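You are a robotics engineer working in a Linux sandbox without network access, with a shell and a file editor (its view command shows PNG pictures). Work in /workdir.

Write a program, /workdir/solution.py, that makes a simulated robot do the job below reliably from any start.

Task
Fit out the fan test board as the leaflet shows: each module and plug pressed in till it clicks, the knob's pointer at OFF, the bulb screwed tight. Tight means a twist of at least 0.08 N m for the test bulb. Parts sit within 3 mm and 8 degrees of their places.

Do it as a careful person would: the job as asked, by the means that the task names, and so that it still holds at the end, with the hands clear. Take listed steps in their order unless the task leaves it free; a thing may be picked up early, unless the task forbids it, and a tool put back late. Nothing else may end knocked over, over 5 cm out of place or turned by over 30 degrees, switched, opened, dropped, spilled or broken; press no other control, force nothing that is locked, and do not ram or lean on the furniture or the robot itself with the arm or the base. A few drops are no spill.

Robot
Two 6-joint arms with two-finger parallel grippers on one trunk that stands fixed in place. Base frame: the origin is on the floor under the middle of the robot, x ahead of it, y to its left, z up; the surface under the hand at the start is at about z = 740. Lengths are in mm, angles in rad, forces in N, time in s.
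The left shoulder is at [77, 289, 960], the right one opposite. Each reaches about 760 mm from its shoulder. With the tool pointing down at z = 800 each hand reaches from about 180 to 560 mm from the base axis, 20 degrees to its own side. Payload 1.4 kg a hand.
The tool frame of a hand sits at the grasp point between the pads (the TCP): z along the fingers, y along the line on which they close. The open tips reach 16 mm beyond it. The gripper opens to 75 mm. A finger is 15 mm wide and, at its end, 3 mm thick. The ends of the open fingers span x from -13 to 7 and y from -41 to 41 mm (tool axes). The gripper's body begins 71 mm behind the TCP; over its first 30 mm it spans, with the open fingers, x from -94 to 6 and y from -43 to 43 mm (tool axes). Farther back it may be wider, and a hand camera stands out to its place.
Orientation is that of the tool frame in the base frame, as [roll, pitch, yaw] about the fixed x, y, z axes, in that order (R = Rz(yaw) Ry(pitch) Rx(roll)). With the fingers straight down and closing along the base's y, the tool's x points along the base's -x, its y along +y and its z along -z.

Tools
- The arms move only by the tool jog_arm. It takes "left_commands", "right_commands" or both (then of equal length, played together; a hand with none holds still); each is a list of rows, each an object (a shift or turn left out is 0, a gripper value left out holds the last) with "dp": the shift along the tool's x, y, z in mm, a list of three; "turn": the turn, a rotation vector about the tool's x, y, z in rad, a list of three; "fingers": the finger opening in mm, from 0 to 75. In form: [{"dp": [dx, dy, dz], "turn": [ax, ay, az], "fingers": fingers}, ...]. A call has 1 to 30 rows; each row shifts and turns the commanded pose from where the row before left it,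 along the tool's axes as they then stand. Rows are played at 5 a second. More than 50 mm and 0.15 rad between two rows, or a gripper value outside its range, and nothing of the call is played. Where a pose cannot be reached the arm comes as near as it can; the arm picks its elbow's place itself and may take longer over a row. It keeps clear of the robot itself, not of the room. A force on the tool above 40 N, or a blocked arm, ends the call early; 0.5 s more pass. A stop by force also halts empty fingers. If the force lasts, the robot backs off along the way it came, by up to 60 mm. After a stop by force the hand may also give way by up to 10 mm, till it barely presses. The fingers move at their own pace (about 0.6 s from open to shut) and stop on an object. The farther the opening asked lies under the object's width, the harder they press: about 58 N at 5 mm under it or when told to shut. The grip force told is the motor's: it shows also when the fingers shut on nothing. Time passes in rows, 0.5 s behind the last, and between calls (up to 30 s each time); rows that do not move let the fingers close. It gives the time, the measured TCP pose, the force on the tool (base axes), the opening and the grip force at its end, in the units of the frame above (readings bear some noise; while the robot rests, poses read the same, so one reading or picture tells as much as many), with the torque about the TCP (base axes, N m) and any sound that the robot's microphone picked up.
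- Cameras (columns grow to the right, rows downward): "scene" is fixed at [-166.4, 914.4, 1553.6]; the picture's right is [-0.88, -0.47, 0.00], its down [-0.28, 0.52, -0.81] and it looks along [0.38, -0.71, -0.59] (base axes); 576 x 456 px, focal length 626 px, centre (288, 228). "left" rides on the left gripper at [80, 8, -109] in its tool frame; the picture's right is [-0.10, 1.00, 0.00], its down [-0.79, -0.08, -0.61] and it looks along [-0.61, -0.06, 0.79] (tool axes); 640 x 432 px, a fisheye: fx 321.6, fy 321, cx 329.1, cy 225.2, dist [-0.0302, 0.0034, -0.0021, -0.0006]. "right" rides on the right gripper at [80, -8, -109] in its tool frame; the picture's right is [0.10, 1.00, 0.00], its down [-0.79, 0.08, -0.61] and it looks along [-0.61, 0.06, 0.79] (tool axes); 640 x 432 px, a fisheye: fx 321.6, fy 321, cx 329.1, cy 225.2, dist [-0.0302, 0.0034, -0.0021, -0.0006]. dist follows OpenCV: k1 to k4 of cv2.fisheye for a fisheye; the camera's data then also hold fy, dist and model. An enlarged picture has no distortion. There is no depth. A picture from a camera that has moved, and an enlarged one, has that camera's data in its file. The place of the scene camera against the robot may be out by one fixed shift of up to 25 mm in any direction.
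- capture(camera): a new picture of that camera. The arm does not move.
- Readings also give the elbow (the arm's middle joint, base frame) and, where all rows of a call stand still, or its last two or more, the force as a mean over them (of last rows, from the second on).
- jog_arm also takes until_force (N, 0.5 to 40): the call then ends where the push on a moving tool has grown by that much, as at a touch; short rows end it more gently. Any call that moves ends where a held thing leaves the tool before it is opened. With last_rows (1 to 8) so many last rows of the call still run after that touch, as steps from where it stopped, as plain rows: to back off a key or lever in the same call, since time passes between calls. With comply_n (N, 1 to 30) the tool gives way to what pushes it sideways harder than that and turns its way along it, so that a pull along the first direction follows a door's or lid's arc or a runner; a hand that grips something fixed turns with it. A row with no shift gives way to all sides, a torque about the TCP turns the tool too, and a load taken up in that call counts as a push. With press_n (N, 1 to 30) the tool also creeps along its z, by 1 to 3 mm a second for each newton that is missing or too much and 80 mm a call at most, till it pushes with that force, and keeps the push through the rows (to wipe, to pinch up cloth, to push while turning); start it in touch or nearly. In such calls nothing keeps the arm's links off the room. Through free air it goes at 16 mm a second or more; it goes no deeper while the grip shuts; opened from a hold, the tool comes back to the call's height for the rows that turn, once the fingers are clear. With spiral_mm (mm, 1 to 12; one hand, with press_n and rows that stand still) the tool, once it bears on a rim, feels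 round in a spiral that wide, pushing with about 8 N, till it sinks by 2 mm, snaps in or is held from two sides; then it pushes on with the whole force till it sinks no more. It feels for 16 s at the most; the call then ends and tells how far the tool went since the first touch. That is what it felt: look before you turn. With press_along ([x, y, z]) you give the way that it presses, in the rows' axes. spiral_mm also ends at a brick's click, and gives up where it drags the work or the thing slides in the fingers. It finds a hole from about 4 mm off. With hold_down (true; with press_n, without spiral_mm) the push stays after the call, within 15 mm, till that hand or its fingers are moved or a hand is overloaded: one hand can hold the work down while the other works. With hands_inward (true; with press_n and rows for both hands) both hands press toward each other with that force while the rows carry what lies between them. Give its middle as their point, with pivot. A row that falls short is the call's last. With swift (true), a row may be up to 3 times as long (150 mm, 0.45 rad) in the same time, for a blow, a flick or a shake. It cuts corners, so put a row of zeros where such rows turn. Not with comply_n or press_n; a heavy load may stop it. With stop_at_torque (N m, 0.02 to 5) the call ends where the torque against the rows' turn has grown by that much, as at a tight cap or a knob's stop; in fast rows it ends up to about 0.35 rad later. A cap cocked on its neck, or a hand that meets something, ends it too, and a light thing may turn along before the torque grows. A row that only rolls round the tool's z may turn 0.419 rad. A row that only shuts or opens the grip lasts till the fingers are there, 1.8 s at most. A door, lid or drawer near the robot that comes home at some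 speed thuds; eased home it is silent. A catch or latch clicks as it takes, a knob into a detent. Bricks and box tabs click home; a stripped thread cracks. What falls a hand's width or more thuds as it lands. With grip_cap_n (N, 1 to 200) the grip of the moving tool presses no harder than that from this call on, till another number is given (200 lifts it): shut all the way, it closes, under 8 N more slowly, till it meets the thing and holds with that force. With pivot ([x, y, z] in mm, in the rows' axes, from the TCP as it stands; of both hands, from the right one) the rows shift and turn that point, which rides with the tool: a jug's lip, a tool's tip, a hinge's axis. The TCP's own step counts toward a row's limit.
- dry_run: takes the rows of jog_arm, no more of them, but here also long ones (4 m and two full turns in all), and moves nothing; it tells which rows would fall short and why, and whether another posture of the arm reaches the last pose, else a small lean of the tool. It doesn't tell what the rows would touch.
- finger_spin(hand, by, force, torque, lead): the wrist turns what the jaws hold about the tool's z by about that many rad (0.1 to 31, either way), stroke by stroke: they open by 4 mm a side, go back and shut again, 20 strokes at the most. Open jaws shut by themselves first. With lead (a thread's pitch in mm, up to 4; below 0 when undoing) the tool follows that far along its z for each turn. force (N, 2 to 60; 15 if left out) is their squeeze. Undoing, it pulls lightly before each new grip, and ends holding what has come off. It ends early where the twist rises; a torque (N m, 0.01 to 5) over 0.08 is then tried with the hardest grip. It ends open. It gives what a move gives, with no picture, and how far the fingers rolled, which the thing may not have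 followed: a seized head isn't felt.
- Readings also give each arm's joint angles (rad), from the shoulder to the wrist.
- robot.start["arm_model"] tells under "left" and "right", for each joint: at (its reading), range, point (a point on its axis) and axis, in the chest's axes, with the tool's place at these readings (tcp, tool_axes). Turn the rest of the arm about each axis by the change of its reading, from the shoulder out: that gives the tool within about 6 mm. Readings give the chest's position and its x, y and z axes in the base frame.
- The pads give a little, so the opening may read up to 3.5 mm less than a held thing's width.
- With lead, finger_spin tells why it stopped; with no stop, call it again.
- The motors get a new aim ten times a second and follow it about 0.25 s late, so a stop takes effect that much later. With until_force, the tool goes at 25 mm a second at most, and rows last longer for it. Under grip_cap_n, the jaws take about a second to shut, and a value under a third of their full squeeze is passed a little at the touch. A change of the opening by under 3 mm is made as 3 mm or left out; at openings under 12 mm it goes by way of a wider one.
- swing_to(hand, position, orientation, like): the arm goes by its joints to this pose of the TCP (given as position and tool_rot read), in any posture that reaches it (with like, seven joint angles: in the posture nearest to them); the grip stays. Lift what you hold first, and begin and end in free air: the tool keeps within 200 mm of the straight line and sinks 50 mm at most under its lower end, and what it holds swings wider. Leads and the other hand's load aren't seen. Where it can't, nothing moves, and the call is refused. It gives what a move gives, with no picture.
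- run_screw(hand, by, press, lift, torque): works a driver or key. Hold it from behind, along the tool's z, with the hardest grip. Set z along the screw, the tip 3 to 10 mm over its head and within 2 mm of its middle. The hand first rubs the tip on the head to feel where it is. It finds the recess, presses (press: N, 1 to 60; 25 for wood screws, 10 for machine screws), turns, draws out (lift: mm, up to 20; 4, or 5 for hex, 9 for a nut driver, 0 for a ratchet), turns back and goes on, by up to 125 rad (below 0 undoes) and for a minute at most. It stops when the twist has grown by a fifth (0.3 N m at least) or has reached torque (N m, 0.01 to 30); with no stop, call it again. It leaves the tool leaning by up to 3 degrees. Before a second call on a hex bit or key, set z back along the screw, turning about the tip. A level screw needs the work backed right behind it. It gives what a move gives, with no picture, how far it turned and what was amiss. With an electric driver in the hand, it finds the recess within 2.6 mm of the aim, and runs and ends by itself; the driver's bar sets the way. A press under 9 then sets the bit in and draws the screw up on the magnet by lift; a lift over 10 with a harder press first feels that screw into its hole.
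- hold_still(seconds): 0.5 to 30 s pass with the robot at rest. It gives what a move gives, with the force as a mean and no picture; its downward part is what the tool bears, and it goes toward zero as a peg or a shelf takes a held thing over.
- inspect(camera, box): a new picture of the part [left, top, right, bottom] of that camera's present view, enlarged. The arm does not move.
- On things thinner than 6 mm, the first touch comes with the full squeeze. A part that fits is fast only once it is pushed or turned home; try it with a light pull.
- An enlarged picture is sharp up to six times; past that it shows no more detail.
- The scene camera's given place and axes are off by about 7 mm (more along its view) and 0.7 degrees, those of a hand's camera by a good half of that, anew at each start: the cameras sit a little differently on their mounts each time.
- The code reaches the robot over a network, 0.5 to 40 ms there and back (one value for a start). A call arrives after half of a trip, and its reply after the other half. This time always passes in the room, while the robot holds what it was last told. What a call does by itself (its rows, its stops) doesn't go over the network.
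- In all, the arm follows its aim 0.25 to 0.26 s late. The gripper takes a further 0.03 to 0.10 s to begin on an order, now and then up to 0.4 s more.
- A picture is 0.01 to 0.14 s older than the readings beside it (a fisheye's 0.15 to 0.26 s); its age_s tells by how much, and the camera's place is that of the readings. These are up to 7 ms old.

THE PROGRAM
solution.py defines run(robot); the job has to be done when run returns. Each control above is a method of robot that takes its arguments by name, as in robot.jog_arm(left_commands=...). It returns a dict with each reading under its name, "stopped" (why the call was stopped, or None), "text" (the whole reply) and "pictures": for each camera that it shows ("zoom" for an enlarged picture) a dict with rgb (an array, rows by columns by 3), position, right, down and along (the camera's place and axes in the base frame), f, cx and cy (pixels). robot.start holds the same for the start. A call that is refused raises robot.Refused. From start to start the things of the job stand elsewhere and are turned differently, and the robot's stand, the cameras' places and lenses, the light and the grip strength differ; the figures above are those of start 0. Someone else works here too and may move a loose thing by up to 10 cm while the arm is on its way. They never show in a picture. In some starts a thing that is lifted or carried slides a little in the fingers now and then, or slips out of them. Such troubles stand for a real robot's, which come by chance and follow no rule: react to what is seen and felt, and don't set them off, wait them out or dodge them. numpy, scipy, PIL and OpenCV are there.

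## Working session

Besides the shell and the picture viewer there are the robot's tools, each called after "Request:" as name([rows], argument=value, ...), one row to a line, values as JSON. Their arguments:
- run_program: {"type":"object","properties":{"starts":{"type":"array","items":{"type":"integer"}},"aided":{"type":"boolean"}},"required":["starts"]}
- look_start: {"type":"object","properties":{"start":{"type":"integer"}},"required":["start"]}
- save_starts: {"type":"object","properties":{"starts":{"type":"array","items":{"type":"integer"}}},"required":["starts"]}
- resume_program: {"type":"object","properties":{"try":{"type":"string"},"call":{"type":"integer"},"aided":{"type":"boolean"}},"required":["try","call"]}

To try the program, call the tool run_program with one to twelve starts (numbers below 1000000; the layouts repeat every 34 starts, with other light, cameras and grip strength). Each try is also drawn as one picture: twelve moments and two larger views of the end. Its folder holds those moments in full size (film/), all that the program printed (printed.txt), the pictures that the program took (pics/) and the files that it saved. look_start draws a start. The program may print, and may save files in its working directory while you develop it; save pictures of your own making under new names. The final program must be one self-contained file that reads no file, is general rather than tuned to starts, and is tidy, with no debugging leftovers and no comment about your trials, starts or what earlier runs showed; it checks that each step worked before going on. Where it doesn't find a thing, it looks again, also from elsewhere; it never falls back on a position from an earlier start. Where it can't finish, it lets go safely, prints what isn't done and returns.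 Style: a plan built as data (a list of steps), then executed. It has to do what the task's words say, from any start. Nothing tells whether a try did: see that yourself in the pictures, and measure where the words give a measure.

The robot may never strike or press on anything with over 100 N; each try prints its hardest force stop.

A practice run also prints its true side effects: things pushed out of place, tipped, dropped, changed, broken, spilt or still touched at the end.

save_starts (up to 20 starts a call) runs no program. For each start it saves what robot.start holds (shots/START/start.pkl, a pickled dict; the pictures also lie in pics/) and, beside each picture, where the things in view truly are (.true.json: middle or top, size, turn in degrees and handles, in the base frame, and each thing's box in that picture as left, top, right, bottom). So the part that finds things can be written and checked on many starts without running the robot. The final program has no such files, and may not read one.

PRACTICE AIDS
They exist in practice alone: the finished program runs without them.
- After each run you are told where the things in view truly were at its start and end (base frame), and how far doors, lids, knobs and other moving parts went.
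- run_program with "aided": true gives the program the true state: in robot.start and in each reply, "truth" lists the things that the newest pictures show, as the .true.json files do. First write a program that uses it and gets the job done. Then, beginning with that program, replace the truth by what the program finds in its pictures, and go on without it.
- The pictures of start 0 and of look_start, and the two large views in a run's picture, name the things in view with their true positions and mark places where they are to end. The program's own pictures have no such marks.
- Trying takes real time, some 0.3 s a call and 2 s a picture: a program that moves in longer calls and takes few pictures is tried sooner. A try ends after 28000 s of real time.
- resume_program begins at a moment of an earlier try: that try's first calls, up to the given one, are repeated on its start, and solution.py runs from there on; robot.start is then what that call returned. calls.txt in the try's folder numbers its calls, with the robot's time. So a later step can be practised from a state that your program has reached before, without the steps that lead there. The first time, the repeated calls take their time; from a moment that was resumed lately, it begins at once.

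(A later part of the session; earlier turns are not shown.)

```bash
cd /workdir && cat src/50_arm.py src/55_grasp.py src/60_cell.py
```

```text
# ---------------------------------------------------------------- moving an arm

JOINT_DRAG = np.radians([0.55, 0.66, 0.3, 1.15, 1.25, 0.9])
LOAD_DRAG = np.radians([0, 0.105, 0.13, 0.2, 0.2, 0])
LOAD_DROOP = np.radians([0, 0.028, 0.035, 0, 0, 0])
JOINT_STICK = np.radians([0.3, 0.2, 0.15, 0.8, 0.6, 0.6])
NUDGE_GAIN = np.array([0.65, 1, 1, 0.52, 0.48, 0.5])
JOINT_LAG = np.array([0.06, 0.06, 0.06, 0.15, 0.15, 0.15])
JOINT_SPRING = np.array([80, 80, 80, 10, 10, 10])
GEAR_PLAY = np.radians([0.18, 0, 0, 0, 0, 0])
ROW_TIME, ROW_GRAIN = 0.2, np.repeat([0.1, 1e-4], 3)


class Trouble(Exception):
    """A step didn't go as it should."""


class Arm:
    """One arm with its hand and camera. Poses are true ones, joint angles are as they read at ease."""

    def __init__(self, robot, hand):
        self.robot, self.hand, self.side = robot, hand, SIDES[hand]
        self.model = Calibration(self.side)
        self.lens, self.white = robot.start["pictures"][hand], np.ones(3)
        self.q = self.command = self.read(robot.start)
        self.flank, self.more_drag, self.more_droop = np.zeros((3, 6))
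        self.stick = np.array([JOINT_STICK, JOINT_STICK])
        self.gap, self.reply = robot.start[hand + "_grip_width"], robot.start
        self.told = chain(self.side, self.q)[0]
        self.part, self.held, self.pinched, self.strikes, self.clicks = None, np.eye(4), 0.0, 0, 0

    def read(self, reply):
        """The joint angles that agree best with the joint and the tool readings."""
        q = np.delete(np.array(reply[self.hand + "_joint angles"], float), 2)
        told = frame(Rotation.from_euler("xyz", reply[self.hand + "_tool_rot"]).as_matrix(), reply[self.hand + "_position"])
        weights = np.array([3.3] * 3 + [1100] * 3)
        J = jacobian(self.side, q) * weights[:, None]
        return q + np.linalg.solve(J.T @ J + np.eye(6) * 1700 ** 2, J.T @ (offset(chain(self.side, q)[0], told) * weights))

    def note(self, reply, idle=False):
        """Takes in a reply. Motors that pull read ahead of their links; idle joints are known to have stayed."""
        q = self.read(reply)
        lead = self.command - self.holding(q)
        q = q - GEAR_PLAY * np.tanh(lead / math.radians(0.16)) - GEAR_GIVE * JOINT_SPRING * lead
        self.q = np.where(idle & (abs(q - self.q) < math.radians(0.15)), self.q, q)
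        self.gap, self.reply = reply[self.hand + "_grip_width"], reply
        self.listen(reply)
        if self.part:
            self.part.pose = self.tool @ self.held

    def listen(self, reply):
        """Counts the parts that are heard to snap in, less those that pop out again."""
        sounds = str(reply.get("heard"))
        self.clicks += sounds.count("snap") - sounds.count("pop")

    @property
    def tool(self):
        return self.model.tool(self.q)

    @property
    def slipped(self):
        return self.part is not None and self.gap < self.pinched - 7

    def slopes(self, point):
        """How a point of the tool's frame shifts, and the tool turns, with each joint."""
        return jacobian(self.side, self.q + self.model.errors[:6], point)

    def drag(self, q):
        """How far each joint trails its command."""
        return JOINT_DRAG + LOAD_DRAG * abs(load(self.side, q))

    def holding(self, q):
        """The command under which the joints rest at q with no pull either way."""
        weight = 8e-9 * self.part.shape.volume if self.part else 0
        return q - LOAD_DROOP * load(self.side, q) - self.more_droop + weight * jacobian(self.side, q, (0, 0, 20))[..., 2, :] / JOINT_SPRING

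    def pushing(self, q, force, point=(0, 0, 8)):
        """The command under which the tool, held at q, presses down with force N through a point of its frame."""
        levers = jacobian(self.side, q + self.model.errors[:6], point)[..., 2, :] / 1000
        return self.holding(q) - force * levers * (1 / JOINT_SPRING + GEAR_GIVE)

    def resting(self, q, way):
        """The command that holds q with the play taken up on the flank that the last motion, which went this way, has left."""
        self.flank = np.where(abs(way) > 0.5, np.sign(way), self.flank)
        return self.holding(q) + 1.9 * GEAR_PLAY * self.flank

    def reach(self, T):
        q = self.model.joints(T)
        if np.isnan(q).any():
            raise Trouble("out of reach")
        return q

    def row(self, pose):
        """The row that takes the robot's commanded pose to pose. The robot rounds it, which mustn't add up."""
        step = (twist_of(inv(self.told) @ pose) / ROW_GRAIN).round() * ROW_GRAIN
        self.told = self.told @ twist(step)
        return {"dp": step[:3].tolist(), "turn": step[3:].tolist()}

    def send(self, commands, fingers=None, idle=False, **options):
        """Plays joint commands, a row each, or more where a row would be too long."""
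        commands = np.array([self.command, *commands])
        poses = chain(self.side, commands)[0]
        steps = twist_of(inv(poses[:-1]) @ poses[1:])
        counts = 1 + np.maximum(norm(steps[:, :3]) / 43, norm(steps[:, 3:]) / 0.13).astype(int)
        commands = np.vstack([np.linspace(a, b, n + 1)[1:] for a, b, n in zip(commands, commands[1:], counts)])
        for batch in np.array_split(commands, math.ceil(len(commands) / 30)):
            rows = [self.row(pose) for pose in chain(self.side, batch)[0]]
            if fingers is not None:
                rows[0]["fingers"] = float(fingers)
            reply = self.robot.jog_arm(**{self.hand + "_commands": rows}, **options)
            fault = reply["stopped"] or ("out of reach" in reply["text"] and "it can't go there")
            self.command = self.holding(self.read(reply)) if fault else batch[-1]
            self.note(reply, idle)
            if fault:
                self.anchor()
                raise Trouble(f"the {self.hand} arm was stopped: {fault}")
            if self.slipped:
                raise Trouble(f"the {self.part.kind} has slipped out")

    def anchor(self):
        """Sets the robot's commanded pose, which rows only shift and turn, to a known one where the arm is."""
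        self.command = self.holding(self.q)
        T = chain(self.side, self.command)[0]
        position, angles = T[:3, 3].round(1), Rotation.from_matrix(T[:3, :3]).as_euler("xyz").round(4)
        self.told = frame(Rotation.from_euler("xyz", angles).as_matrix(), position)
        with suppress(self.robot.Refused):
            self.note(self.robot.swing_to(hand=self.hand, position=position.tolist(), orientation=angles.tolist(),
                                          like=np.insert(self.command, 2, 0).tolist()))

    def follow(self, path, speed, fingers=None, force=0):
        """Runs along joint angles that are given closely, leading the joints by their friction and lag, and pressing down with force N."""
        poses = chain(self.side, path)[0]
        steps = twist_of(inv(poses[:-1]) @ poses[1:])
        length = np.r_[0, np.cumsum(np.max([norm(steps[:, :3]), 330 * norm(steps[:, 3:]), 260 * abs(np.diff(path, axis=0)).max(1)], 0))]
        count = 3 + int(length[-1] / (speed * ROW_TIME))
        strides = np.minimum(np.minimum(np.arange(count), np.arange(count)[::-1]) + 0.7, 3)
        marks = np.r_[0, np.cumsum(strides)] / strides.sum() * length[-1]
        path = np.array([np.interp(marks, length, column) for column in path.T]).T
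        rate = np.diff(path, axis=0) / ROW_TIME
        way = np.tanh(np.diff(path, axis=0) / strides[:, None] * strides.sum() / math.radians(0.2))
        commands = self.pushing(path[1:], force) + way * (self.drag(path[1:]) + self.more_drag)
        commands[:-1] += (rate[:-1] + rate[1:]) / 2 * JOINT_LAG
        self.send([*commands, commands[-1], self.resting(path[-1], way[-1])], fingers)
        if speed > 35 and not force:
            self.learn(way[-1] * (abs(way[-1]) > 0.9), path[-1], 0.2)

    def glide(self, goal, speed=60.0, fingers=None):
        """Moves the tool straight to the pose goal."""
        self.follow(self.reach(between(self.tool, goal, np.linspace(0, 1, 12))), speed, fingers)

    def learn(self, way, goal, rate):
        """Takes a shortfall in free air as a sign of more friction, or of a pull against that way."""
        short = rate / 2 * np.clip(way * (goal - self.q), -0.006, 0.006)
        self.more_drag = np.clip(self.more_drag + short, -0.3 * JOINT_DRAG - 0.002, 0.4 * JOINT_DRAG + 0.002)
        self.more_droop = np.clip(self.more_droop - way * short, -0.005, 0.005)

    def nudge(self, step):
        """Turns joints by small angles against their friction: shoulder and elbow by a steady pull, the others by a pulse."""
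        way, before = np.sign(step) * (abs(step) > math.radians(0.04)), self.q
        entries, steady = ((way > 0) * 1, np.arange(6)), (way != 0) & (NUDGE_GAIN == 1)
        kick = self.holding(before) + way * (self.drag(before) + self.stick[entries] + abs(step) / NUDGE_GAIN)
        pull, kick = np.where(steady, kick, self.resting(before, 0 * way)), np.where(way != 0, kick, self.resting(before, 0 * way))
        self.send([pull] * (2 if steady.any() else 0) + [kick] + [self.resting(before + way * abs(step), way)] * 2, idle=way == 0)
        moved = way * (self.q - before)
        lesson = np.clip(0.5 * (abs(step) - moved) / NUDGE_GAIN + 0.002 * (moved < 0.0006), -0.006, 0.006)
        self.stick[entries] = np.clip(self.stick[entries] + abs(way) * lesson, JOINT_STICK - 0.01, JOINT_STICK + 0.018)

    def settle(self, goal, held=np.eye(4), mm=(0.7, 0.7, 1.2), degrees=(1, 1, 0.8), tries=6, slant=(0, 0)):
        """Nudges the arm till the frame held, given in the tool's, is at goal within mm and degrees along the base's axes.

        With slant, the goal shifts sideways by so much for each mm that the frame is too high.
        """
        weights = np.diag(1 / np.r_[mm, np.radians(degrees)])
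        weights[:2, 2] = -np.divide(slant, mm[:2])
        for attempt in range(tries + 1):
            off = weights @ offset(self.tool @ held, goal)
            if abs(off).max() < 1 or attempt == tries:
                return abs(off).max()
            J = weights @ self.slopes(held[:3, 3])
            for joints in ([3], [4], [3, 4], [3, 4, 5], [0, 3, 4, 5], [1, 3, 4, 5], [2, 3, 4, 5], [0, 1, 3, 4, 5], range(6)):
                step = np.zeros(6)
                step[joints] = np.linalg.solve(J[:, joints].T @ J[:, joints] + np.eye(len(joints)) * 30 ** 2, J[:, joints].T @ off)
                if abs(off - J @ step).max() < 0.7:
                    break
            self.nudge(step)

    def grip(self, opening, force=200):
        self.send([self.command], np.clip(opening, 0, 75), grip_cap_n=force)

    def shoot(self, points):
        """An enlarged picture that takes in the points, as far as the camera sees them."""
        c = apply(inv(self.tool @ self.model.mount), points)
        aside = np.minimum(np.arctan2(norm(c[:, :2]), c[:, 2]), 0.8)
        uv = unit(c[:, :2]) * (aside * self.lens["f"])[:, None] + [self.lens["cx"], self.lens["cy"]]
        size = np.array(self.lens["rgb"].shape[1::-1])
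        low = np.clip(uv.min(0), 0, size - 40)
        box = np.r_[low, np.clip(uv.max(0), low + 40, size)].round().astype(int)
        reply = self.robot.inspect(camera=self.hand, box=box.tolist())
        self.listen(reply)
        return View(reply["pictures"]["zoom"], self.tool @ self.model.mount, finger_covers(self.tool, self.gap, 1.0), self.white)


def lazy_route(nodes, passable):
    """The shortest way from the first node to the second, trying only the links that it would take."""
    cost, tried = cdist(nodes * [1.6, 1.6, 1.2, 1, 1, 1], nodes * [1.6, 1.6, 1.2, 1, 1, 1]) + 0.5, set()
    for _ in range(150):
        before = dijkstra(cost, indices=1, return_predecessors=True)[1]
        if before[0] < 0:
            break
        way = [0]
        while way[-1] != 1:
            way.append(before[way[-1]])
        for a, b in zip(way, way[1:]):
            if (a, b) not in tried and not passable(nodes[a], nodes[b]):
                cost[a, b] = cost[b, a] = 0
                break
            tried.add((a, b))
        else:
            return way
    return None


# ---------------------------------------------------------------- ways to hold a part

Grasps = namedtuple("Grasps", "tools widths costs bearings")
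WIDE = 70
CAP_HOLDS = [(23.6, 5), (25.0, 5), (26.4, 5), (10, 4)]

# For each kind: the (height, finger depth) pairs at which it may be held, the firmest first, and the y of its side faces.
HOLDS = {"bulb holder": ([(37, 7), (37, 5), (21.5, 3)], 0), "bulb": ([(50.5, 8), (50.5, 5), (26, 6)], 0),
         "fuse carrier": ([(24, 6), (24, 2.5)], 0), "knob": ([(11.5, 7), (12, 4)], 0),
         "capacitor": ([(43, 6), (43, 3.5), (33, 5), (21, 5)], 0), "neon tester": ([(28, 7), (28, 3.5)], 0),
         "three-pin plug": ([(29, 7), (29, 4)], -6)}


@cache
def grasps(kind):
    """Tool poses in the part's frame, ordered by the bearing of the fingers' line, with widths and costs."""
    shape, (holds, side_y) = SHAPES[kind], HOLDS.get(kind, (CAP_HOLDS, 0))
    count = 24 if kind in ROUND or kind == "bulb holder" else 4
    bearing, tilt, choice = grid(np.arange(count) * 2 * np.pi / count, np.radians(np.arange(-172.5, 181, 7.5)), range(len(holds))).T
    height, depth = np.array(holds)[choice.astype(int)].T
    across = rz(bearing)[..., 1]
    line = np.arange(-45, 45.1, 0.5)
    centres = np.c_[np.zeros_like(height), side_y * across[:, 0] ** 2, height]
    lines = {tuple(key) for key in np.c_[centres, across]}
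    spans = {key: line[shape.distance(key[:3] + np.outer(line, key[3:])) < 0.05][[0, -1]] for key in lines}
    low, high = np.array([spans[tuple(key)] for key in np.c_[centres, across]]).T
    tools = pointing(centres + across * (low + high)[:, None] / 2, bearing, tilt) @ shift(z=depth - 16)
    free = clearance(*hand_balls(tools, high - low + 5, 1), [Thing(kind, np.eye(4))], 3) > 0
    useful = (abs(tilt) < 1.2) | (np.round(np.degrees(tilt) / 7.5) % 2 == 0)
    widths = np.where(free & useful & (high - low < 74.5), high - low, np.inf)
    return Grasps(tools, widths, 0.12 * choice + 0.5 * (depth < 4) + 1.5 * (widths > WIDE), count)


def steady(part):
    """Poses over the origin in which a part may be set down for a new grip."""
    poses = np.array(rests(part.kind))
    upright = (poses[:, 2, 2] > 0.99) & (part.kind not in ("fuse carrier", "capacitor"))
    sideways = (abs(poses[:, 2, 2]) < 0.6) & (part.pose[2, 2] < 0.9 or not upright.any())
    if part.kind in ROUND:
        poses[sideways] = poses[sideways] @ frame(rz(heading(poses[sideways, 2, :2]) - heading(part.pose[2, :2])))
    return poses[upright | sideways]


# ---------------------------------------------------------------- both arms in the room

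SIGHT = unit(np.array([-0.3, 0, 0.95]))


class Cell:
    """The two arms, what they hold and what stands round them."""

    def __init__(self, robot):
        self.arms = [Arm(robot, hand) for hand in SIDES]
        self.board, self.fixed, self.parts, self.fitted = np.eye(4), [], [], []
        self.last_seen, self.tried, self.shunned, self.at_hand = None, None, [], []
        self.due, self.presses = 0, 0
        self.rng = np.random.default_rng(0)

    @property
    def clicks(self):
        return sum(arm.clicks for arm in self.arms)

    def other(self, arm):
        return self.arms[arm is self.arms[0]]

    def around(self, part):
        return [t for t in self.fixed + self.parts if t is not part]

    def holder(self, part):
        return next((arm for arm in self.arms if arm.part is part), None)

    def forget(self, part):
        self.parts.remove(part)
        self.last_seen = part.middle

    def balls(self, arm, q, gap=None):
        centres, radii = arm_balls(arm.model, q, arm.gap if gap is None else gap)
        if arm.part:
            corners = arm.part.shape.corners[::1 + len(arm.part.shape.corners) // 40]
            centres = np.concatenate([centres, apply(arm.model.tool(q) @ arm.held, corners)], -2)
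            radii = np.r_[radii, np.zeros(len(corners))]
        return centres, radii

    def room(self, arm, q, gap=None):
        """How near the arm comes to anything, at each of the joint angles q."""
        balls, other = self.balls(arm, q, gap), self.other(arm)
        return np.minimum(clearance(*balls, self.around(arm.part)), apart(*balls, *self.balls(other, other.q)) - 12)

    def travel(self, arm, goal, fingers=None):
        """Takes the arm to the joint angles goal, on a way that keeps clear of everything."""
        gap = arm.gap if fingers is None else max(fingers, arm.gap)
        ends = np.array([arm.q, goal])
        tight, tools = self.room(arm, ends, gap), arm.model.tool(ends)

        def passable(growth, a, b):
            q = np.linspace(a, b, 3 + int(abs(b - a).max() / 0.035))
            away = cdist(arm.model.tool(q)[:, :3, 3], tools[:, :3, 3]) + 150 * cdist(q, ends)
            return (self.room(arm, q, gap) > np.minimum((tight - 1 + growth * away).min(1), 22)).all()

        lifts = np.array([shift(z=up) @ T @ shift(z=-back) for T in tools for up, back in grid([0, 30, 70, 120, 180], [0, 50])[1:]])
        hubs = arm.model.joints(pointing(self.rng.uniform([250, -150, 950], [480, 330, 1060], (40, 3)) * [1, arm.side, 1],
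                                         self.rng.uniform(-1.5, 1.5, 40), self.rng.uniform(0, 0.7, 40)))
        nodes = np.vstack([arm.model.joints(lifts), hubs, ends + [0.2, 0, 0, 0, 0, 0]])
        nodes = nodes[np.isfinite(nodes).all(1)]
        nodes = np.vstack([ends, nodes[self.room(arm, nodes, gap) > min(8, *tight)]])
        way = next(filter(None, (lazy_route(nodes, partial(passable, growth)) for growth in (0.12, 0.05, 0))), None)
        if way is None:
            raise Trouble("no clear way")
        for node in nodes[way[1:]]:
            arm.follow(np.linspace(arm.q, node, 12), 180, fingers)

    def park(self, arm):
        home = np.radians([-20 if arm.side > 0 else -5, -20, 111, 76, 90, 0])
        if abs(arm.q - home).max() > 0.05:
            self.travel(arm, home)
            arm.anchor()

    def outlooks(self, arm, target, distances):
        """Joint angles, clear of everything, from which the arm's camera sees the target past the fingers."""
        yaw, tilt, distance = grid(np.radians(np.arange(-165, 180, 15)), np.radians(np.arange(-30, 61, 10)), distances).T
        q = arm.model.joints(pointing(target, yaw, tilt) @ frame(p=-np.outer(distance, SIGHT) - arm.model.mount[:3, 3]))
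        q = q[q[:, 2] > 0.65]
        return q[self.room(arm, q) > 25]
```

```bash
cd /workdir && cat src/62_fetch.py src/65_plan.py src/70_sight.py
```

```text
# ---------------------------------------------------------------- grips for parts that lie far off or hemmed in

# The tool's pose in the part's frame, the way by which the hand comes and goes, and the tool's pose in the room when the grip was chosen.
Grip = namedtuple("Grip", "cost arm tool width back pose")
FETCH = 10.0


def spare(*q):
    """How far each joint stays from its limits in all of these postures."""
    return np.minimum(np.subtract(q, JOINT_LOW), JOINT_HIGH - q).min(0)


def way_up(tools):
    """The steepest way up that runs along the pads."""
    return unit(UP - tools[..., :3, 1] * tools[..., 2:3, 1])


@cache
def surface(shape):
    """Points spread over a shape, with their normals."""
    near = np.vstack([grid(*[np.arange(a + 0.4, b, 2.6) for a, b in zip(shape.low, shape.high)]), shape.corners])
    found = []
    for hull in shape.hulls:
        depth = near @ hull[:, :3].T - hull[:, 3]
        normals, depth = hull[depth.argmax(1), :3], depth.max(1)
        points = near - normals * depth[:, None]
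        found.append(np.c_[points, normals][(depth > -2.4) & (depth < 0.3) & (shape.distance(points) > -0.15)])
    found = np.vstack(found)
    found = np.float32(found[np.unique((found / np.repeat([2.4, 1], 3)).round(), axis=0, return_index=True)[1]])
    return found[:, :3], found[:, 3:]


def pinch(part, tools):
    """For each tool pose: how far aside the part lies between the pads, its width there, and how well they would hold it, in mm."""
    points, normals = surface(part.shape)
    back = np.float32(inv(tools) @ part.pose)
    x, y, z = (back[:, k, :3] @ points.T + back[:, k, 3:] for k in range(3))
    facing = back[:, 1, :3] @ normals.T
    inside = np.minimum(np.minimum(16 - z, 6.5 - x), 0.73 * (x + 6.5 + 0.93 * (16 - z)))
    ends, depths, places = [], [], []
    for sign in (1, -1):
        end = np.where(inside > -1.5, sign * y, -99).max(1)
        firm = np.minimum(np.minimum(inside, z + 18), np.minimum(40 * (sign * facing - 0.84), 2 * (sign * y - end[:, None]) + 7)).clip(None, 4.5)
        weights = np.maximum(firm - firm.max(1, keepdims=True) + 1, 0)
        ends.append(end)
        depths.append(firm.max(1))
        places.append(np.c_[(weights * x).sum(1), (weights * z).sum(1)] / weights.sum(1)[:, None])
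    width = ends[0] + ends[1]
    return (ends[0] - ends[1]) / 2, width, np.minimum(np.minimum(*depths), 9 - 18 * norm(places[0] - places[1]) / np.maximum(width, 8))


def evolve(rng, rate, seeds, spread):
    """Breeds from the seeds the one that rates highest."""
    merits = np.concatenate([rate(batch) for batch in np.array_split(seeds, 1 + len(seeds) // 1500)])
    for generation in range(8):
        best = np.argsort(-merits)[:60]
        young = np.repeat(seeds[best], 12, 0)
        young = young + rng.normal(size=young.shape) * spread * 0.75 ** generation
        seeds, merits = np.vstack([seeds[best], young]), np.r_[merits[best], rate(young)]
    return seeds[merits.argmax()], merits.max()


def likeness(grips, arm, tools):
    """How much the arm's tool poses are like those of the grips."""
    return sum(np.exp(-norm(tools[:, :3, :3] - grip.pose[:3, :3]).sum(1) / 0.8 - norm(tools[:, :3, 3] - grip.pose[:3, 3]) / 40)
               for grip in grips if grip.arm is arm)


def fetch_grip(cell, part, things, ready=None):
    """The grip, in any direction, that has the widest margins in hold, room and reach; by preference like one that is made ready."""
    def poses(x):
        return frame(rz(x[:, 3]) @ ry(-x[:, 4]) @ DOWN @ rz(x[:, 5]), part.middle + x[:, :3]) @ shift(z=-12)

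    def rate(arm, x):
        tools, merits = poses(x), np.full(len(x), -np.inf)
        index = np.flatnonzero(np.isfinite(arm.model.joints(tools)).all(1))
        aside, width, hold = pinch(part, tools[index])
        tools = tools[index] @ shift(y=aside.clip(-40, 40))
        q, above = arm.model.joints(np.array([tools, frame(p=45 * way_up(tools)) @ tools]))
        good = (spare(q, above).min(1) > 0) & (hold > -8)
        if good.any():
            centres, radii = arm_balls(arm.model, q[good], width[good] + 5)
            fingers = clearance(centres[:, radii == 0], 0, things, 8)
            body = clearance(centres[:, radii > 0], radii[radii > 0], things + [part], 12)
            margins = np.c_[hold[good] - 2, fingers, 0.6 * (body - 1), 60 * spare(q, above)[good].min(1), (72 - width[good]) / 2]
            merits[index[good]] = (-np.log(np.exp(-1.5 * margins).sum(1)) / 1.5 - 0.4 * tools[good, 2, 1] ** 2
                                   - 0.8 * likeness(cell.shunned, arm, tools[good]) + 0.5 * (likeness([ready] * bool(ready), arm, tools[good]) - bool(ready)))
        return merits

    grips = []
    for arm in cell.arms:
        points = apply(part.pose, cell.rng.choice(surface(part.shape)[0], 9000)) - part.middle
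        bearing = heading(part.middle - [60, 300 * arm.side, 0])
        seeds = np.c_[points, cell.rng.normal(bearing, 0.8, 9000), cell.rng.uniform(0, 1.25, 9000), cell.rng.normal(0, 1, 9000)]
        if ready:
            yaw, lean, spin = Rotation.from_matrix(ready.pose[:3, :3] @ DOWN @ rx(1e-4)).as_euler("ZYZ")
            seeds[:1000] = cell.rng.normal([*(apply(ready.pose, [0, 0, 12]) - part.middle), yaw + np.pi, lean, np.pi - spin], [2] * 3 + [0.03] * 3, (1000, 6))
        x, merit = evolve(cell.rng, partial(rate, arm), seeds, np.array([4, 4, 3, 0.15, 0.1, 0.15]))
        aside, width, _ = pinch(part, poses(x[None]))
        tool = poses(x[None])[0] @ shift(y=aside[0])
        grips.append(Grip(FETCH - merit - 0.5 * bool(ready), arm, inv(part.pose) @ tool, width[0], way_up(tool), tool))
    return min(grips, key=lambda grip: grip.cost)


# ---------------------------------------------------------------- choosing grips

Seat = namedtuple("Seat", "pose depth")
REGRIP, HAND_OVER = 3.0, 3.5


def slant_costs(tools):
    return 0.9 * np.arccos(np.clip(-tools[..., 2, 2], -1, 1)) ** 2 + 4 * tools[..., 2, 1] ** 2


def grip_costs(things, arm, tools, widths, depth=0, slack=0.0):
    """How awkward it is for the arm to come straight down to each of the tool poses: on the table, or so deep into a seat."""
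    costs = np.full(tools.shape[:-2], np.inf)
    index = np.nonzero(((tools[..., 2, 2] < -0.31) & (abs(tools[..., 2, 1]) < 0.36) | (slack > 0)) & np.isfinite(widths))
    q, above = arm.model.joints(np.array([tools[index], shift(z=depth + 22 if depth else 45) @ tools[index]]))
    left = spare(q, above)
    good = left.min(1) > 0.04 - 0.012 * slack
    index, q, left = tuple(k[good] for k in index), q[good], left[good]
    for chunk in np.array_split(np.arange(len(q)), 1 + len(q) // 1500):
        where = tuple(k[chunk] for k in index)
        gaps = np.minimum(np.broadcast_to(widths, costs.shape)[where] + (4 if depth else 8), 78)
        centres, radii = arm_balls(arm.model, q[chunk], gaps)
        fingers = clearance(centres[:, radii == 0], 0, things, 8)
        sideways = clearance(centres[:, radii == 0] + 5 * UP, 0, things, 8)
        body = clearance(centres[:, radii > 0], radii[radii > 0], things, 20)
        cost = (slant_costs(tools[where]) + 0.6 * np.exp(-left[chunk] / 0.15).sum(1) + 1.5 * np.exp(-sideways / 2.5)
                + 1.2 * np.exp(-body / 7) + 2.5 * (depth > 0) * np.maximum(0.95 - q[chunk, 2], 0))
        costs[where] = np.where((fingers + slack > 1.5) & (body + slack > 3), cost, np.inf)
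    return costs


def twins(part, seat):
    """The part's poses in its seat that look alike."""
    return seat.pose @ frame(rz(np.linspace(0, 2 * np.pi, LOOKS[part.kind][1] or 24, endpoint=False)))


def nearest_twin(part, seat):
    return max(twins(part, seat), key=lambda goal: goal[:3, 0] @ part.pose[:3, 0])


def in_seat(part, seat):
    off = offset(nearest_twin(part, seat), part.pose)
    return norm(off[:2]) < 5 and off[2] < seat.depth - 2 and norm(off[3:]) < 0.3


def seatings(cell, arm, seat):
    """The held part's poses in its seat, and what each costs in the grip that it is in."""
    goals = twins(arm.part, seat)
    return goals, grip_costs(cell.around(arm.part), arm, goals @ inv(arm.held), arm.gap, seat.depth, 2.5)


def free_spots(cell, part):
    """A few places on the table, spread out, with room for a part and the fingers."""
    places = apply(cell.board, at(grid(np.arange(-300, 301, 15), np.arange(-225, 60, 15)), TABLE - PLATE + 16))
    room = clearance(places[:, None], part.shape.radius, [t for t in cell.around(part) if t.kind != "table"], 45)
    merit = np.where(room > 6, room - 0.25 * np.maximum(abs(places[:, 0] - 390) - 50, 0) - 0.06 * abs(places[:, 1]), -np.inf)
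    chosen = []
    while len(chosen) < 5 and np.isfinite(merit.max()):
        chosen.append(places[merit.argmax()] * [1, 1, 0] + TABLE * UP)
        merit[norm(places[:, :2] - chosen[-1][:2]) < 70] = -np.inf
    return np.array(chosen)


def meeting(cell, giver, grip):
    """A pose in the air at which the other hand can take the held part with that grip, or None."""
    poses = frame(Rotation.from_quat(cell.rng.normal(size=(12000, 4))).as_matrix(), cell.rng.uniform([290, -80, 865], [420, 80, 950], (12000, 3)))
    costs, joints = 0.004 * poses[:, 2, 3], []
    for arm, tool in ((giver, inv(giver.held)), (grip.arm, grip.tool)):
        joints.append(arm.model.joints(np.array([poses @ tool, poses @ tool @ shift(z=-45)])))
        costs = costs + np.exp(-spare(*joints[-1]) / 0.25).sum(1) + 0.3 * (poses @ tool)[:, 2, 2]
    for k in np.argsort(costs)[:min(60, np.isfinite(costs).sum())]:
        (mine, radii), (theirs, _) = (arm_balls(arm.model, q[:, k], np.full(2, 60)) for arm, q in zip((giver, grip.arm), joints))
        links = len(LINK_RADII)
        if (clearance(np.r_[mine, theirs], radii, cell.around(giver.part)).min() > 22
                and min(apart(a, radii, b[0, -links:], radii[-links:]).min() for a, b in ((mine, theirs), (theirs, mine))) > 25):
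            return poses[k]
    return None


class Prospects:
    """What it costs to get a part into its seat from each way of holding it: at once, by the other hand, or by way of the table."""

    def __init__(self, cell, part, seat):
        self.cell, self.part, self.seat, self.things = cell, part, seat, cell.around(part)
        self.tools, self.widths, self.costs, bearings = grasps(part.kind)
        self.seated = np.array([grip_costs(self.things, arm, seat.pose @ self.tools, self.widths, seat.depth) for arm in cell.arms])
        order = LOOKS[part.kind][1] or bearings
        self.ends = np.tile(self.seated.reshape(2, order, -1).min(1), order)

    def grip(self, totals):
        a, g = np.unravel_index(totals.argmin(), totals.shape)
        return Grip(totals[a, g], self.cell.arms[a], self.tools[g], self.widths[g], UP, self.part.pose @ self.tools[g])

    def screwing_grip(self):
        """The grip on the seated part from which a hand can best turn it clockwise."""
        costs = (self.seated + 3 * self.costs).reshape(2, 24, -1)
        strokes = [np.max([np.roll(costs, k, 1) for k in range(rows)], 0) + 0.6 * (6 - rows) for rows in (3, 4, 5, 6)]
        return self.grip(np.min(strokes, 0).reshape(2, -1))

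    def takers(self, giver):
        """The grips in which the other hand would best seat the part."""
        taker = self.cell.other(giver)
        costs = np.where(self.widths < WIDE, self.ends[self.cell.arms.index(taker)] + self.costs, np.inf)
        best = np.argsort(costs)[:min(40, np.isfinite(costs).sum())]
        return [Grip(costs[g] + HAND_OVER, taker, self.tools[g], self.widths[g], None, None) for g in best]

    def handing(self, giver, tools, widths):
        """What a hand-over costs from each of the giver's grips (columns) to each of the taker's, as far as that is worth knowing."""
        takers = self.takers(giver)
        costs = np.full((len(takers) + 1, len(tools)), np.inf)
        for row, grip in zip(costs, takers):
            open_ = np.isfinite(widths) & ((costs.min(0) > grip.cost + 0.3) | (len(tools) == 1))
            room = hands_apart(tools[open_], widths[open_], grip.tool, grip.width)
            row[open_] = np.where(room > 4, grip.cost + 2 * np.exp((4 - room) / 3), np.inf)
        return costs

    def onward(self, wanted):
        """What it costs to seat the part without setting it down, from the wanted grips."""
        costs = self.ends.copy()
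        for row, arm, these in zip(costs, self.cell.arms, wanted & (self.ends > HAND_OVER + 1)):
            row[these] = np.minimum(row[these], self.handing(arm, self.tools[these], self.widths[these]).min(0))
        return costs

    def on_table(self, places, costs):
        """Adds what it costs to hold the part at each of the places, which lie alike, for the most promising grips."""
        totals = np.full((len(places),) + costs.shape, np.inf, np.float32)
        for a, arm in enumerate(self.cell.arms):
            promise = costs[a] + slant_costs(places[0] @ self.tools) + 0 * self.widths.clip(0, 99)
            best = np.argsort(promise)[:min(40, np.isfinite(promise).sum())]
            totals[:, a, best] = costs[a, best] + grip_costs(self.things, arm, places[:, None] @ self.tools[best], self.widths[best])
        return totals

    @cached_property
    def stands(self):
        return np.array([frame(rz(np.arange(12) * np.pi / 6), spot) for spot in free_spots(self.cell, self.part)]).reshape(-1, 4, 4)

    @cached_property
    def places(self):
        """For each way in which the part may be set down: poses on the table, and what it costs to go on from them."""
        places, stands = [], self.stands
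        for rest in steady(self.part) if len(stands) else ():
            tools = rest @ self.tools
            level = (slant_costs(tools) < 1.1) & (abs(tools[:, 2, 1]) < 0.15) & np.isfinite(self.widths)
            costs = np.where(level, self.onward(level & (rest[2, 2] < 0.9)) + self.costs, np.inf)
            places.append((stands @ rest, REGRIP + np.minimum(self.on_table(stands @ rest, costs).min((1, 2)), 13 - 3 * rest[2, 2])))
        return places

    def best_grip(self, seating, ready=None):
        """The best grip on the part where it lies, by preference like one that is made ready. Without seating, it is only to be moved."""
        tools, totals = self.part.pose @ self.tools, np.full(self.ends.shape, np.inf)
        picks = np.array([self.costs + grip_costs(self.things, arm, tools, self.widths) + 2 * likeness(self.cell.shunned, arm, tools)
                          - likeness([ready] * bool(ready), arm, tools) for arm in self.cell.arms])
        if seating:
            totals = picks + self.ends
        if totals.min() > REGRIP + 1.2 and picks.min() < 6:
            if seating:
                totals = picks + self.onward(picks < picks.min() + 3)
            if totals.min() > HAND_OVER + 3.5 or self.part.pose[2, 2] > 0.9:
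                for poses, left in self.places:
                    totals = np.minimum(totals, (self.on_table(poses, picks) + left[:, None, None]).min(0))
        if np.isfinite(totals.min()):
            return self.grip(totals)._replace(cost=picks.flat[totals.argmin()])
        return fetch_grip(self.cell, self.part, self.things, ready)

    def best_place(self, arm):
        """The cost and the pose of the best place to set the held part down; as a last resort, leaning as it does now."""
        options, R, shape = [(np.inf, None)], self.part.pose[:3, :3], self.part.shape
        leaning = frame(R, -np.r_[R[:2] @ shape.centre, (shape.corners @ R[2]).min()])
        for poses, left in self.places + [(self.stands @ leaning, 11)] * bool(self.places):
            costs = left + grip_costs(self.things, arm, poses @ inv(arm.held), arm.gap, 0, 2.5)
            options.append((costs.min(), poses[costs.argmin()]))
        return min(options, key=lambda option: option[0])

    def best_meeting(self, arm):
        """The cost, the taker's grip and the pose of the best hand-over of the held part."""
        takers, costs = self.takers(arm), self.handing(arm, inv(arm.held)[None], np.array([arm.gap + 1.5]))[:, 0]
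        for k in np.argsort(costs)[:min(6, np.isfinite(costs).sum())]:
            pose = meeting(self.cell, arm, takers[k])
            if pose is not None:
                return costs[k], takers[k], pose
        return np.inf, None, None


# ---------------------------------------------------------------- looking closely

def look(cell, arm, points):
    """A view of the points that knows what may hide them."""
    view, other = arm.shoot(points), cell.other(arm)
    view.covers = ([(t, 0.4) for t in cell.parts] + finger_covers(other.tool, other.gap, 3)
                   + [(t, -3.5 if t.kind in RACKS else -0.6) for t in cell.fixed if t.kind == "board" or t.kind in RACKS])
    return view


def surroundings(part, margin):
    return part.middle + grid([-1, 1], [-1, 1], [-1, 1]) * (0.6 * part.shape.radius + margin)


def register(cell, view):
    """Moves a view to where the board and its modules show it to be, and gives that motion."""
    A = adjoint(inv(view.camera) @ cell.board)
    box, modules = next(t for t in cell.fixed if t.kind == "board"), [t for t in cell.fitted if t.kind not in LOOSE]
    fit = fit_shape([view], BOARD, cell.board, A.T @ stiffness(1.5, 0.3) @ A, 3.5, box, 900, modules)
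    motion = cell.board @ inv(fit.pose) if fit.score > 0.35 else np.eye(4)
    trace("reg %.2f" % fit.score, deg6(offset(view.camera, motion @ view.camera)))  #dev
    view.move(motion)
    return motion


def vantage(cell, arm, points, distances, liking, but=None):
    """Sets the arm's camera where it sees most of the points, if it can; liking rates the directions to look from."""
    target, other = points.mean(0), cell.other(arm)
    q = cell.outlooks(arm, target, distances)
    eyes = (arm.model.tool(q) @ arm.model.mount)[:, :3, 3]
    merit = liking(unit(eyes - target)) - norm(eyes - target) / 400 - 0.15 * abs(q - arm.q).max(1)
    covers = finger_covers(other.tool, other.gap, 3) + [(t, 0.4) for t in cell.parts + cell.fixed if t.kind in (*SHAPES, "board")]
    centres, radii = cell.balls(other, other.q)
    for k in np.argsort(-merit)[:120]:
        free = (cdist(np.linspace(target, eyes[k], 12), centres[radii > 0]) - radii[radii > 0]).min() > 5
        merit[k] += 2 * free * unhidden(points, eyes[k], covers, but).mean()
    for k in np.argsort(-merit)[:3]:
        with suppress(Trouble):
            cell.travel(arm, q[k], 0)
            trace("vantage %.2f" % merit[k], arm.hand, unit(eyes[k] - target), norm(eyes[k] - target).round())  #dev
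            return True
    return False


def locate(cell, arm, part):
    """Measures a part that lies in view; one that isn't there is forgotten."""
    view = look(cell, arm, surroundings(part, 22))
    fit = fit_shape([view], part.shape, part.pose, level_prior(part.shape, part.pose, (5, 5, 1.2), (3, 3, 8)), 7, but=part)
    if fit.score < 0.6:
        pose = slide(view, part.shape, part.pose[None], 18)[1][0]
        fit = max(fit, fit_shape([view], part.shape, pose, level_prior(part.shape, pose, (4, 4, 1.2), (3, 3, 12)), 5, but=part),
                  key=lambda fit: fit.score)
    trace("locate %.2f shown %.2f" % (fit.score, fit.shown), deg6(offset(part.pose, fit.pose)))  #dev
    if fit.score < 0.45:
        cell.forget(part)
        raise Trouble(f"the {part.kind} isn't where it was")
    part.pose = best_turn([view], part.kind, fit.pose, level_prior(part.shape, fit.pose, (3, 3, 1), (3, 3, 8)), part).pose


def fit_held(arm, views, tool, turns=False):
    """Measures where the part sits in the fingers, which may have let it slide; with turns, also how it is turned."""
    part = arm.part
    A = adjoint(shift(z=-11) @ arm.held)
    spread = np.linalg.inv(A.T @ stiffness((3, 0.8, 3), (1.2, 5, 1.2)) @ A)
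    spread[5, 5] += 0.03 * (part.kind in ("knob", "capacitor"))
    prior = np.linalg.inv(spread)
    fit = fit_shape(views, part.shape, tool @ arm.held, prior, 3.5, but=part)
    for least, slips in ((0.58, grid([-6, 0, 6], [0, 7], [-0.25, 0, 0.25])), (0.48, grid([-10, 0, 10], [-4, 4, 12], np.arange(-1.2, 1.3, 0.3)))):
        if fit.score < least:
            poses = tool @ shift(slips[:, 0], 0, slips[:, 1] + 11) @ frame(ry(slips[:, 2])) @ shift(z=-11) @ arm.held
            fit = max([fit] + [fit_shape(views, part.shape, pose, prior, 5, but=part, most=120) for pose in poses],
                      key=lambda other: other.score * min(other.shown + 0.6, 1))
    if turns:
        fit = best_turn(views, part.kind, fit.pose, prior, part)
    trace("held %.2f shown %.2f" % (fit.score, fit.shown), deg6(offset(arm.held, inv(tool) @ fit.pose)))  #dev
    if fit.score < 0.4:
        raise Trouble(f"the {part.kind} isn't seen in the fingers")
    arm.held, part.pose = inv(tool) @ fit.pose, fit.pose


def check_held(cell, arm):
    fit_held(arm, [look(cell, arm, surroundings(arm.part, 15))], arm.tool)


def sight(cell, arm, watching):
    """Measures the held part against the board, and gives its pose in the frame of the tool as that reads."""
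    part = arm.part
    views = [look(cell, eye, surroundings(part, 45)) for eye in [arm, cell.other(arm)][:1 + watching]]
    tool = register(cell, views[0]) @ arm.tool
    part.pose = tool @ arm.held
    if watching:
        register(cell, views[1])
    fit_held(arm, views, tool, watching)
    return inv(arm.tool) @ part.pose


def watch(cell, arm):
    """Sets the other hand's camera where it sees the held part's foot from another side, if it can."""
    part = arm.part
    foot = part.shape.corners[part.shape.corners[:, 2] < 0.1]
    foot = apply(part.pose, foot[::1 + len(foot) // 8] - UP)
    own = unit(apply(arm.tool, arm.model.mount[:3, 3]) - foot.mean(0))
    return vantage(cell, cell.other(arm), np.vstack([foot, foot - 14 * UP * (part.pose[2, 3] > PLATE + 26)]), [190, 260, 340],
                   lambda rays: norm(np.cross(rays, own)) - 0.4 * abs(rays[:, 2] - 0.4))


def measure_seated(cell, arm, part, seat):
    """Measures a part that stands in its seat; gives its height over its goal, and the motion from true poses to the arm's readings."""
    view = look(cell, arm, surroundings(part, 45))
    motion, A, wobble = register(cell, view), adjoint(shift(z=-10)), 6 if part.kind == "bulb" else 0.7
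    prior = A.T @ stiffness((0.4, 0.4, 4), (wobble, wobble, 1)) @ A
    goal, fit = nearest_twin(part, seat), Fit(None, 0, None, 0)
    for leans in ([0], [-0.12, 0, 0.12]):
        if fit.score < 0.58:
            x, y, z = grid(leans, leans, np.arange(0, 13, 3)).T
            starts = goal @ shift(z=z + 10) @ frame(rx(x * wobble / 6) @ ry(y * wobble / 6)) @ shift(z=-10)
            fit = max((fit_shape([view], part.shape, start, prior, 2.5, but=part, most=160) for start in starts), key=lambda fit: fit.score)
    trace("in seat %.2f shown %.2f" % (fit.score, fit.shown), deg6(offset(goal, fit.pose)))  #dev
    if fit.score < 0.35:
        raise Trouble(f"the {part.kind} isn't seen in its seat")
    part.pose = fit.pose
    return (fit.pose - goal)[2, 3], inv(motion)
```

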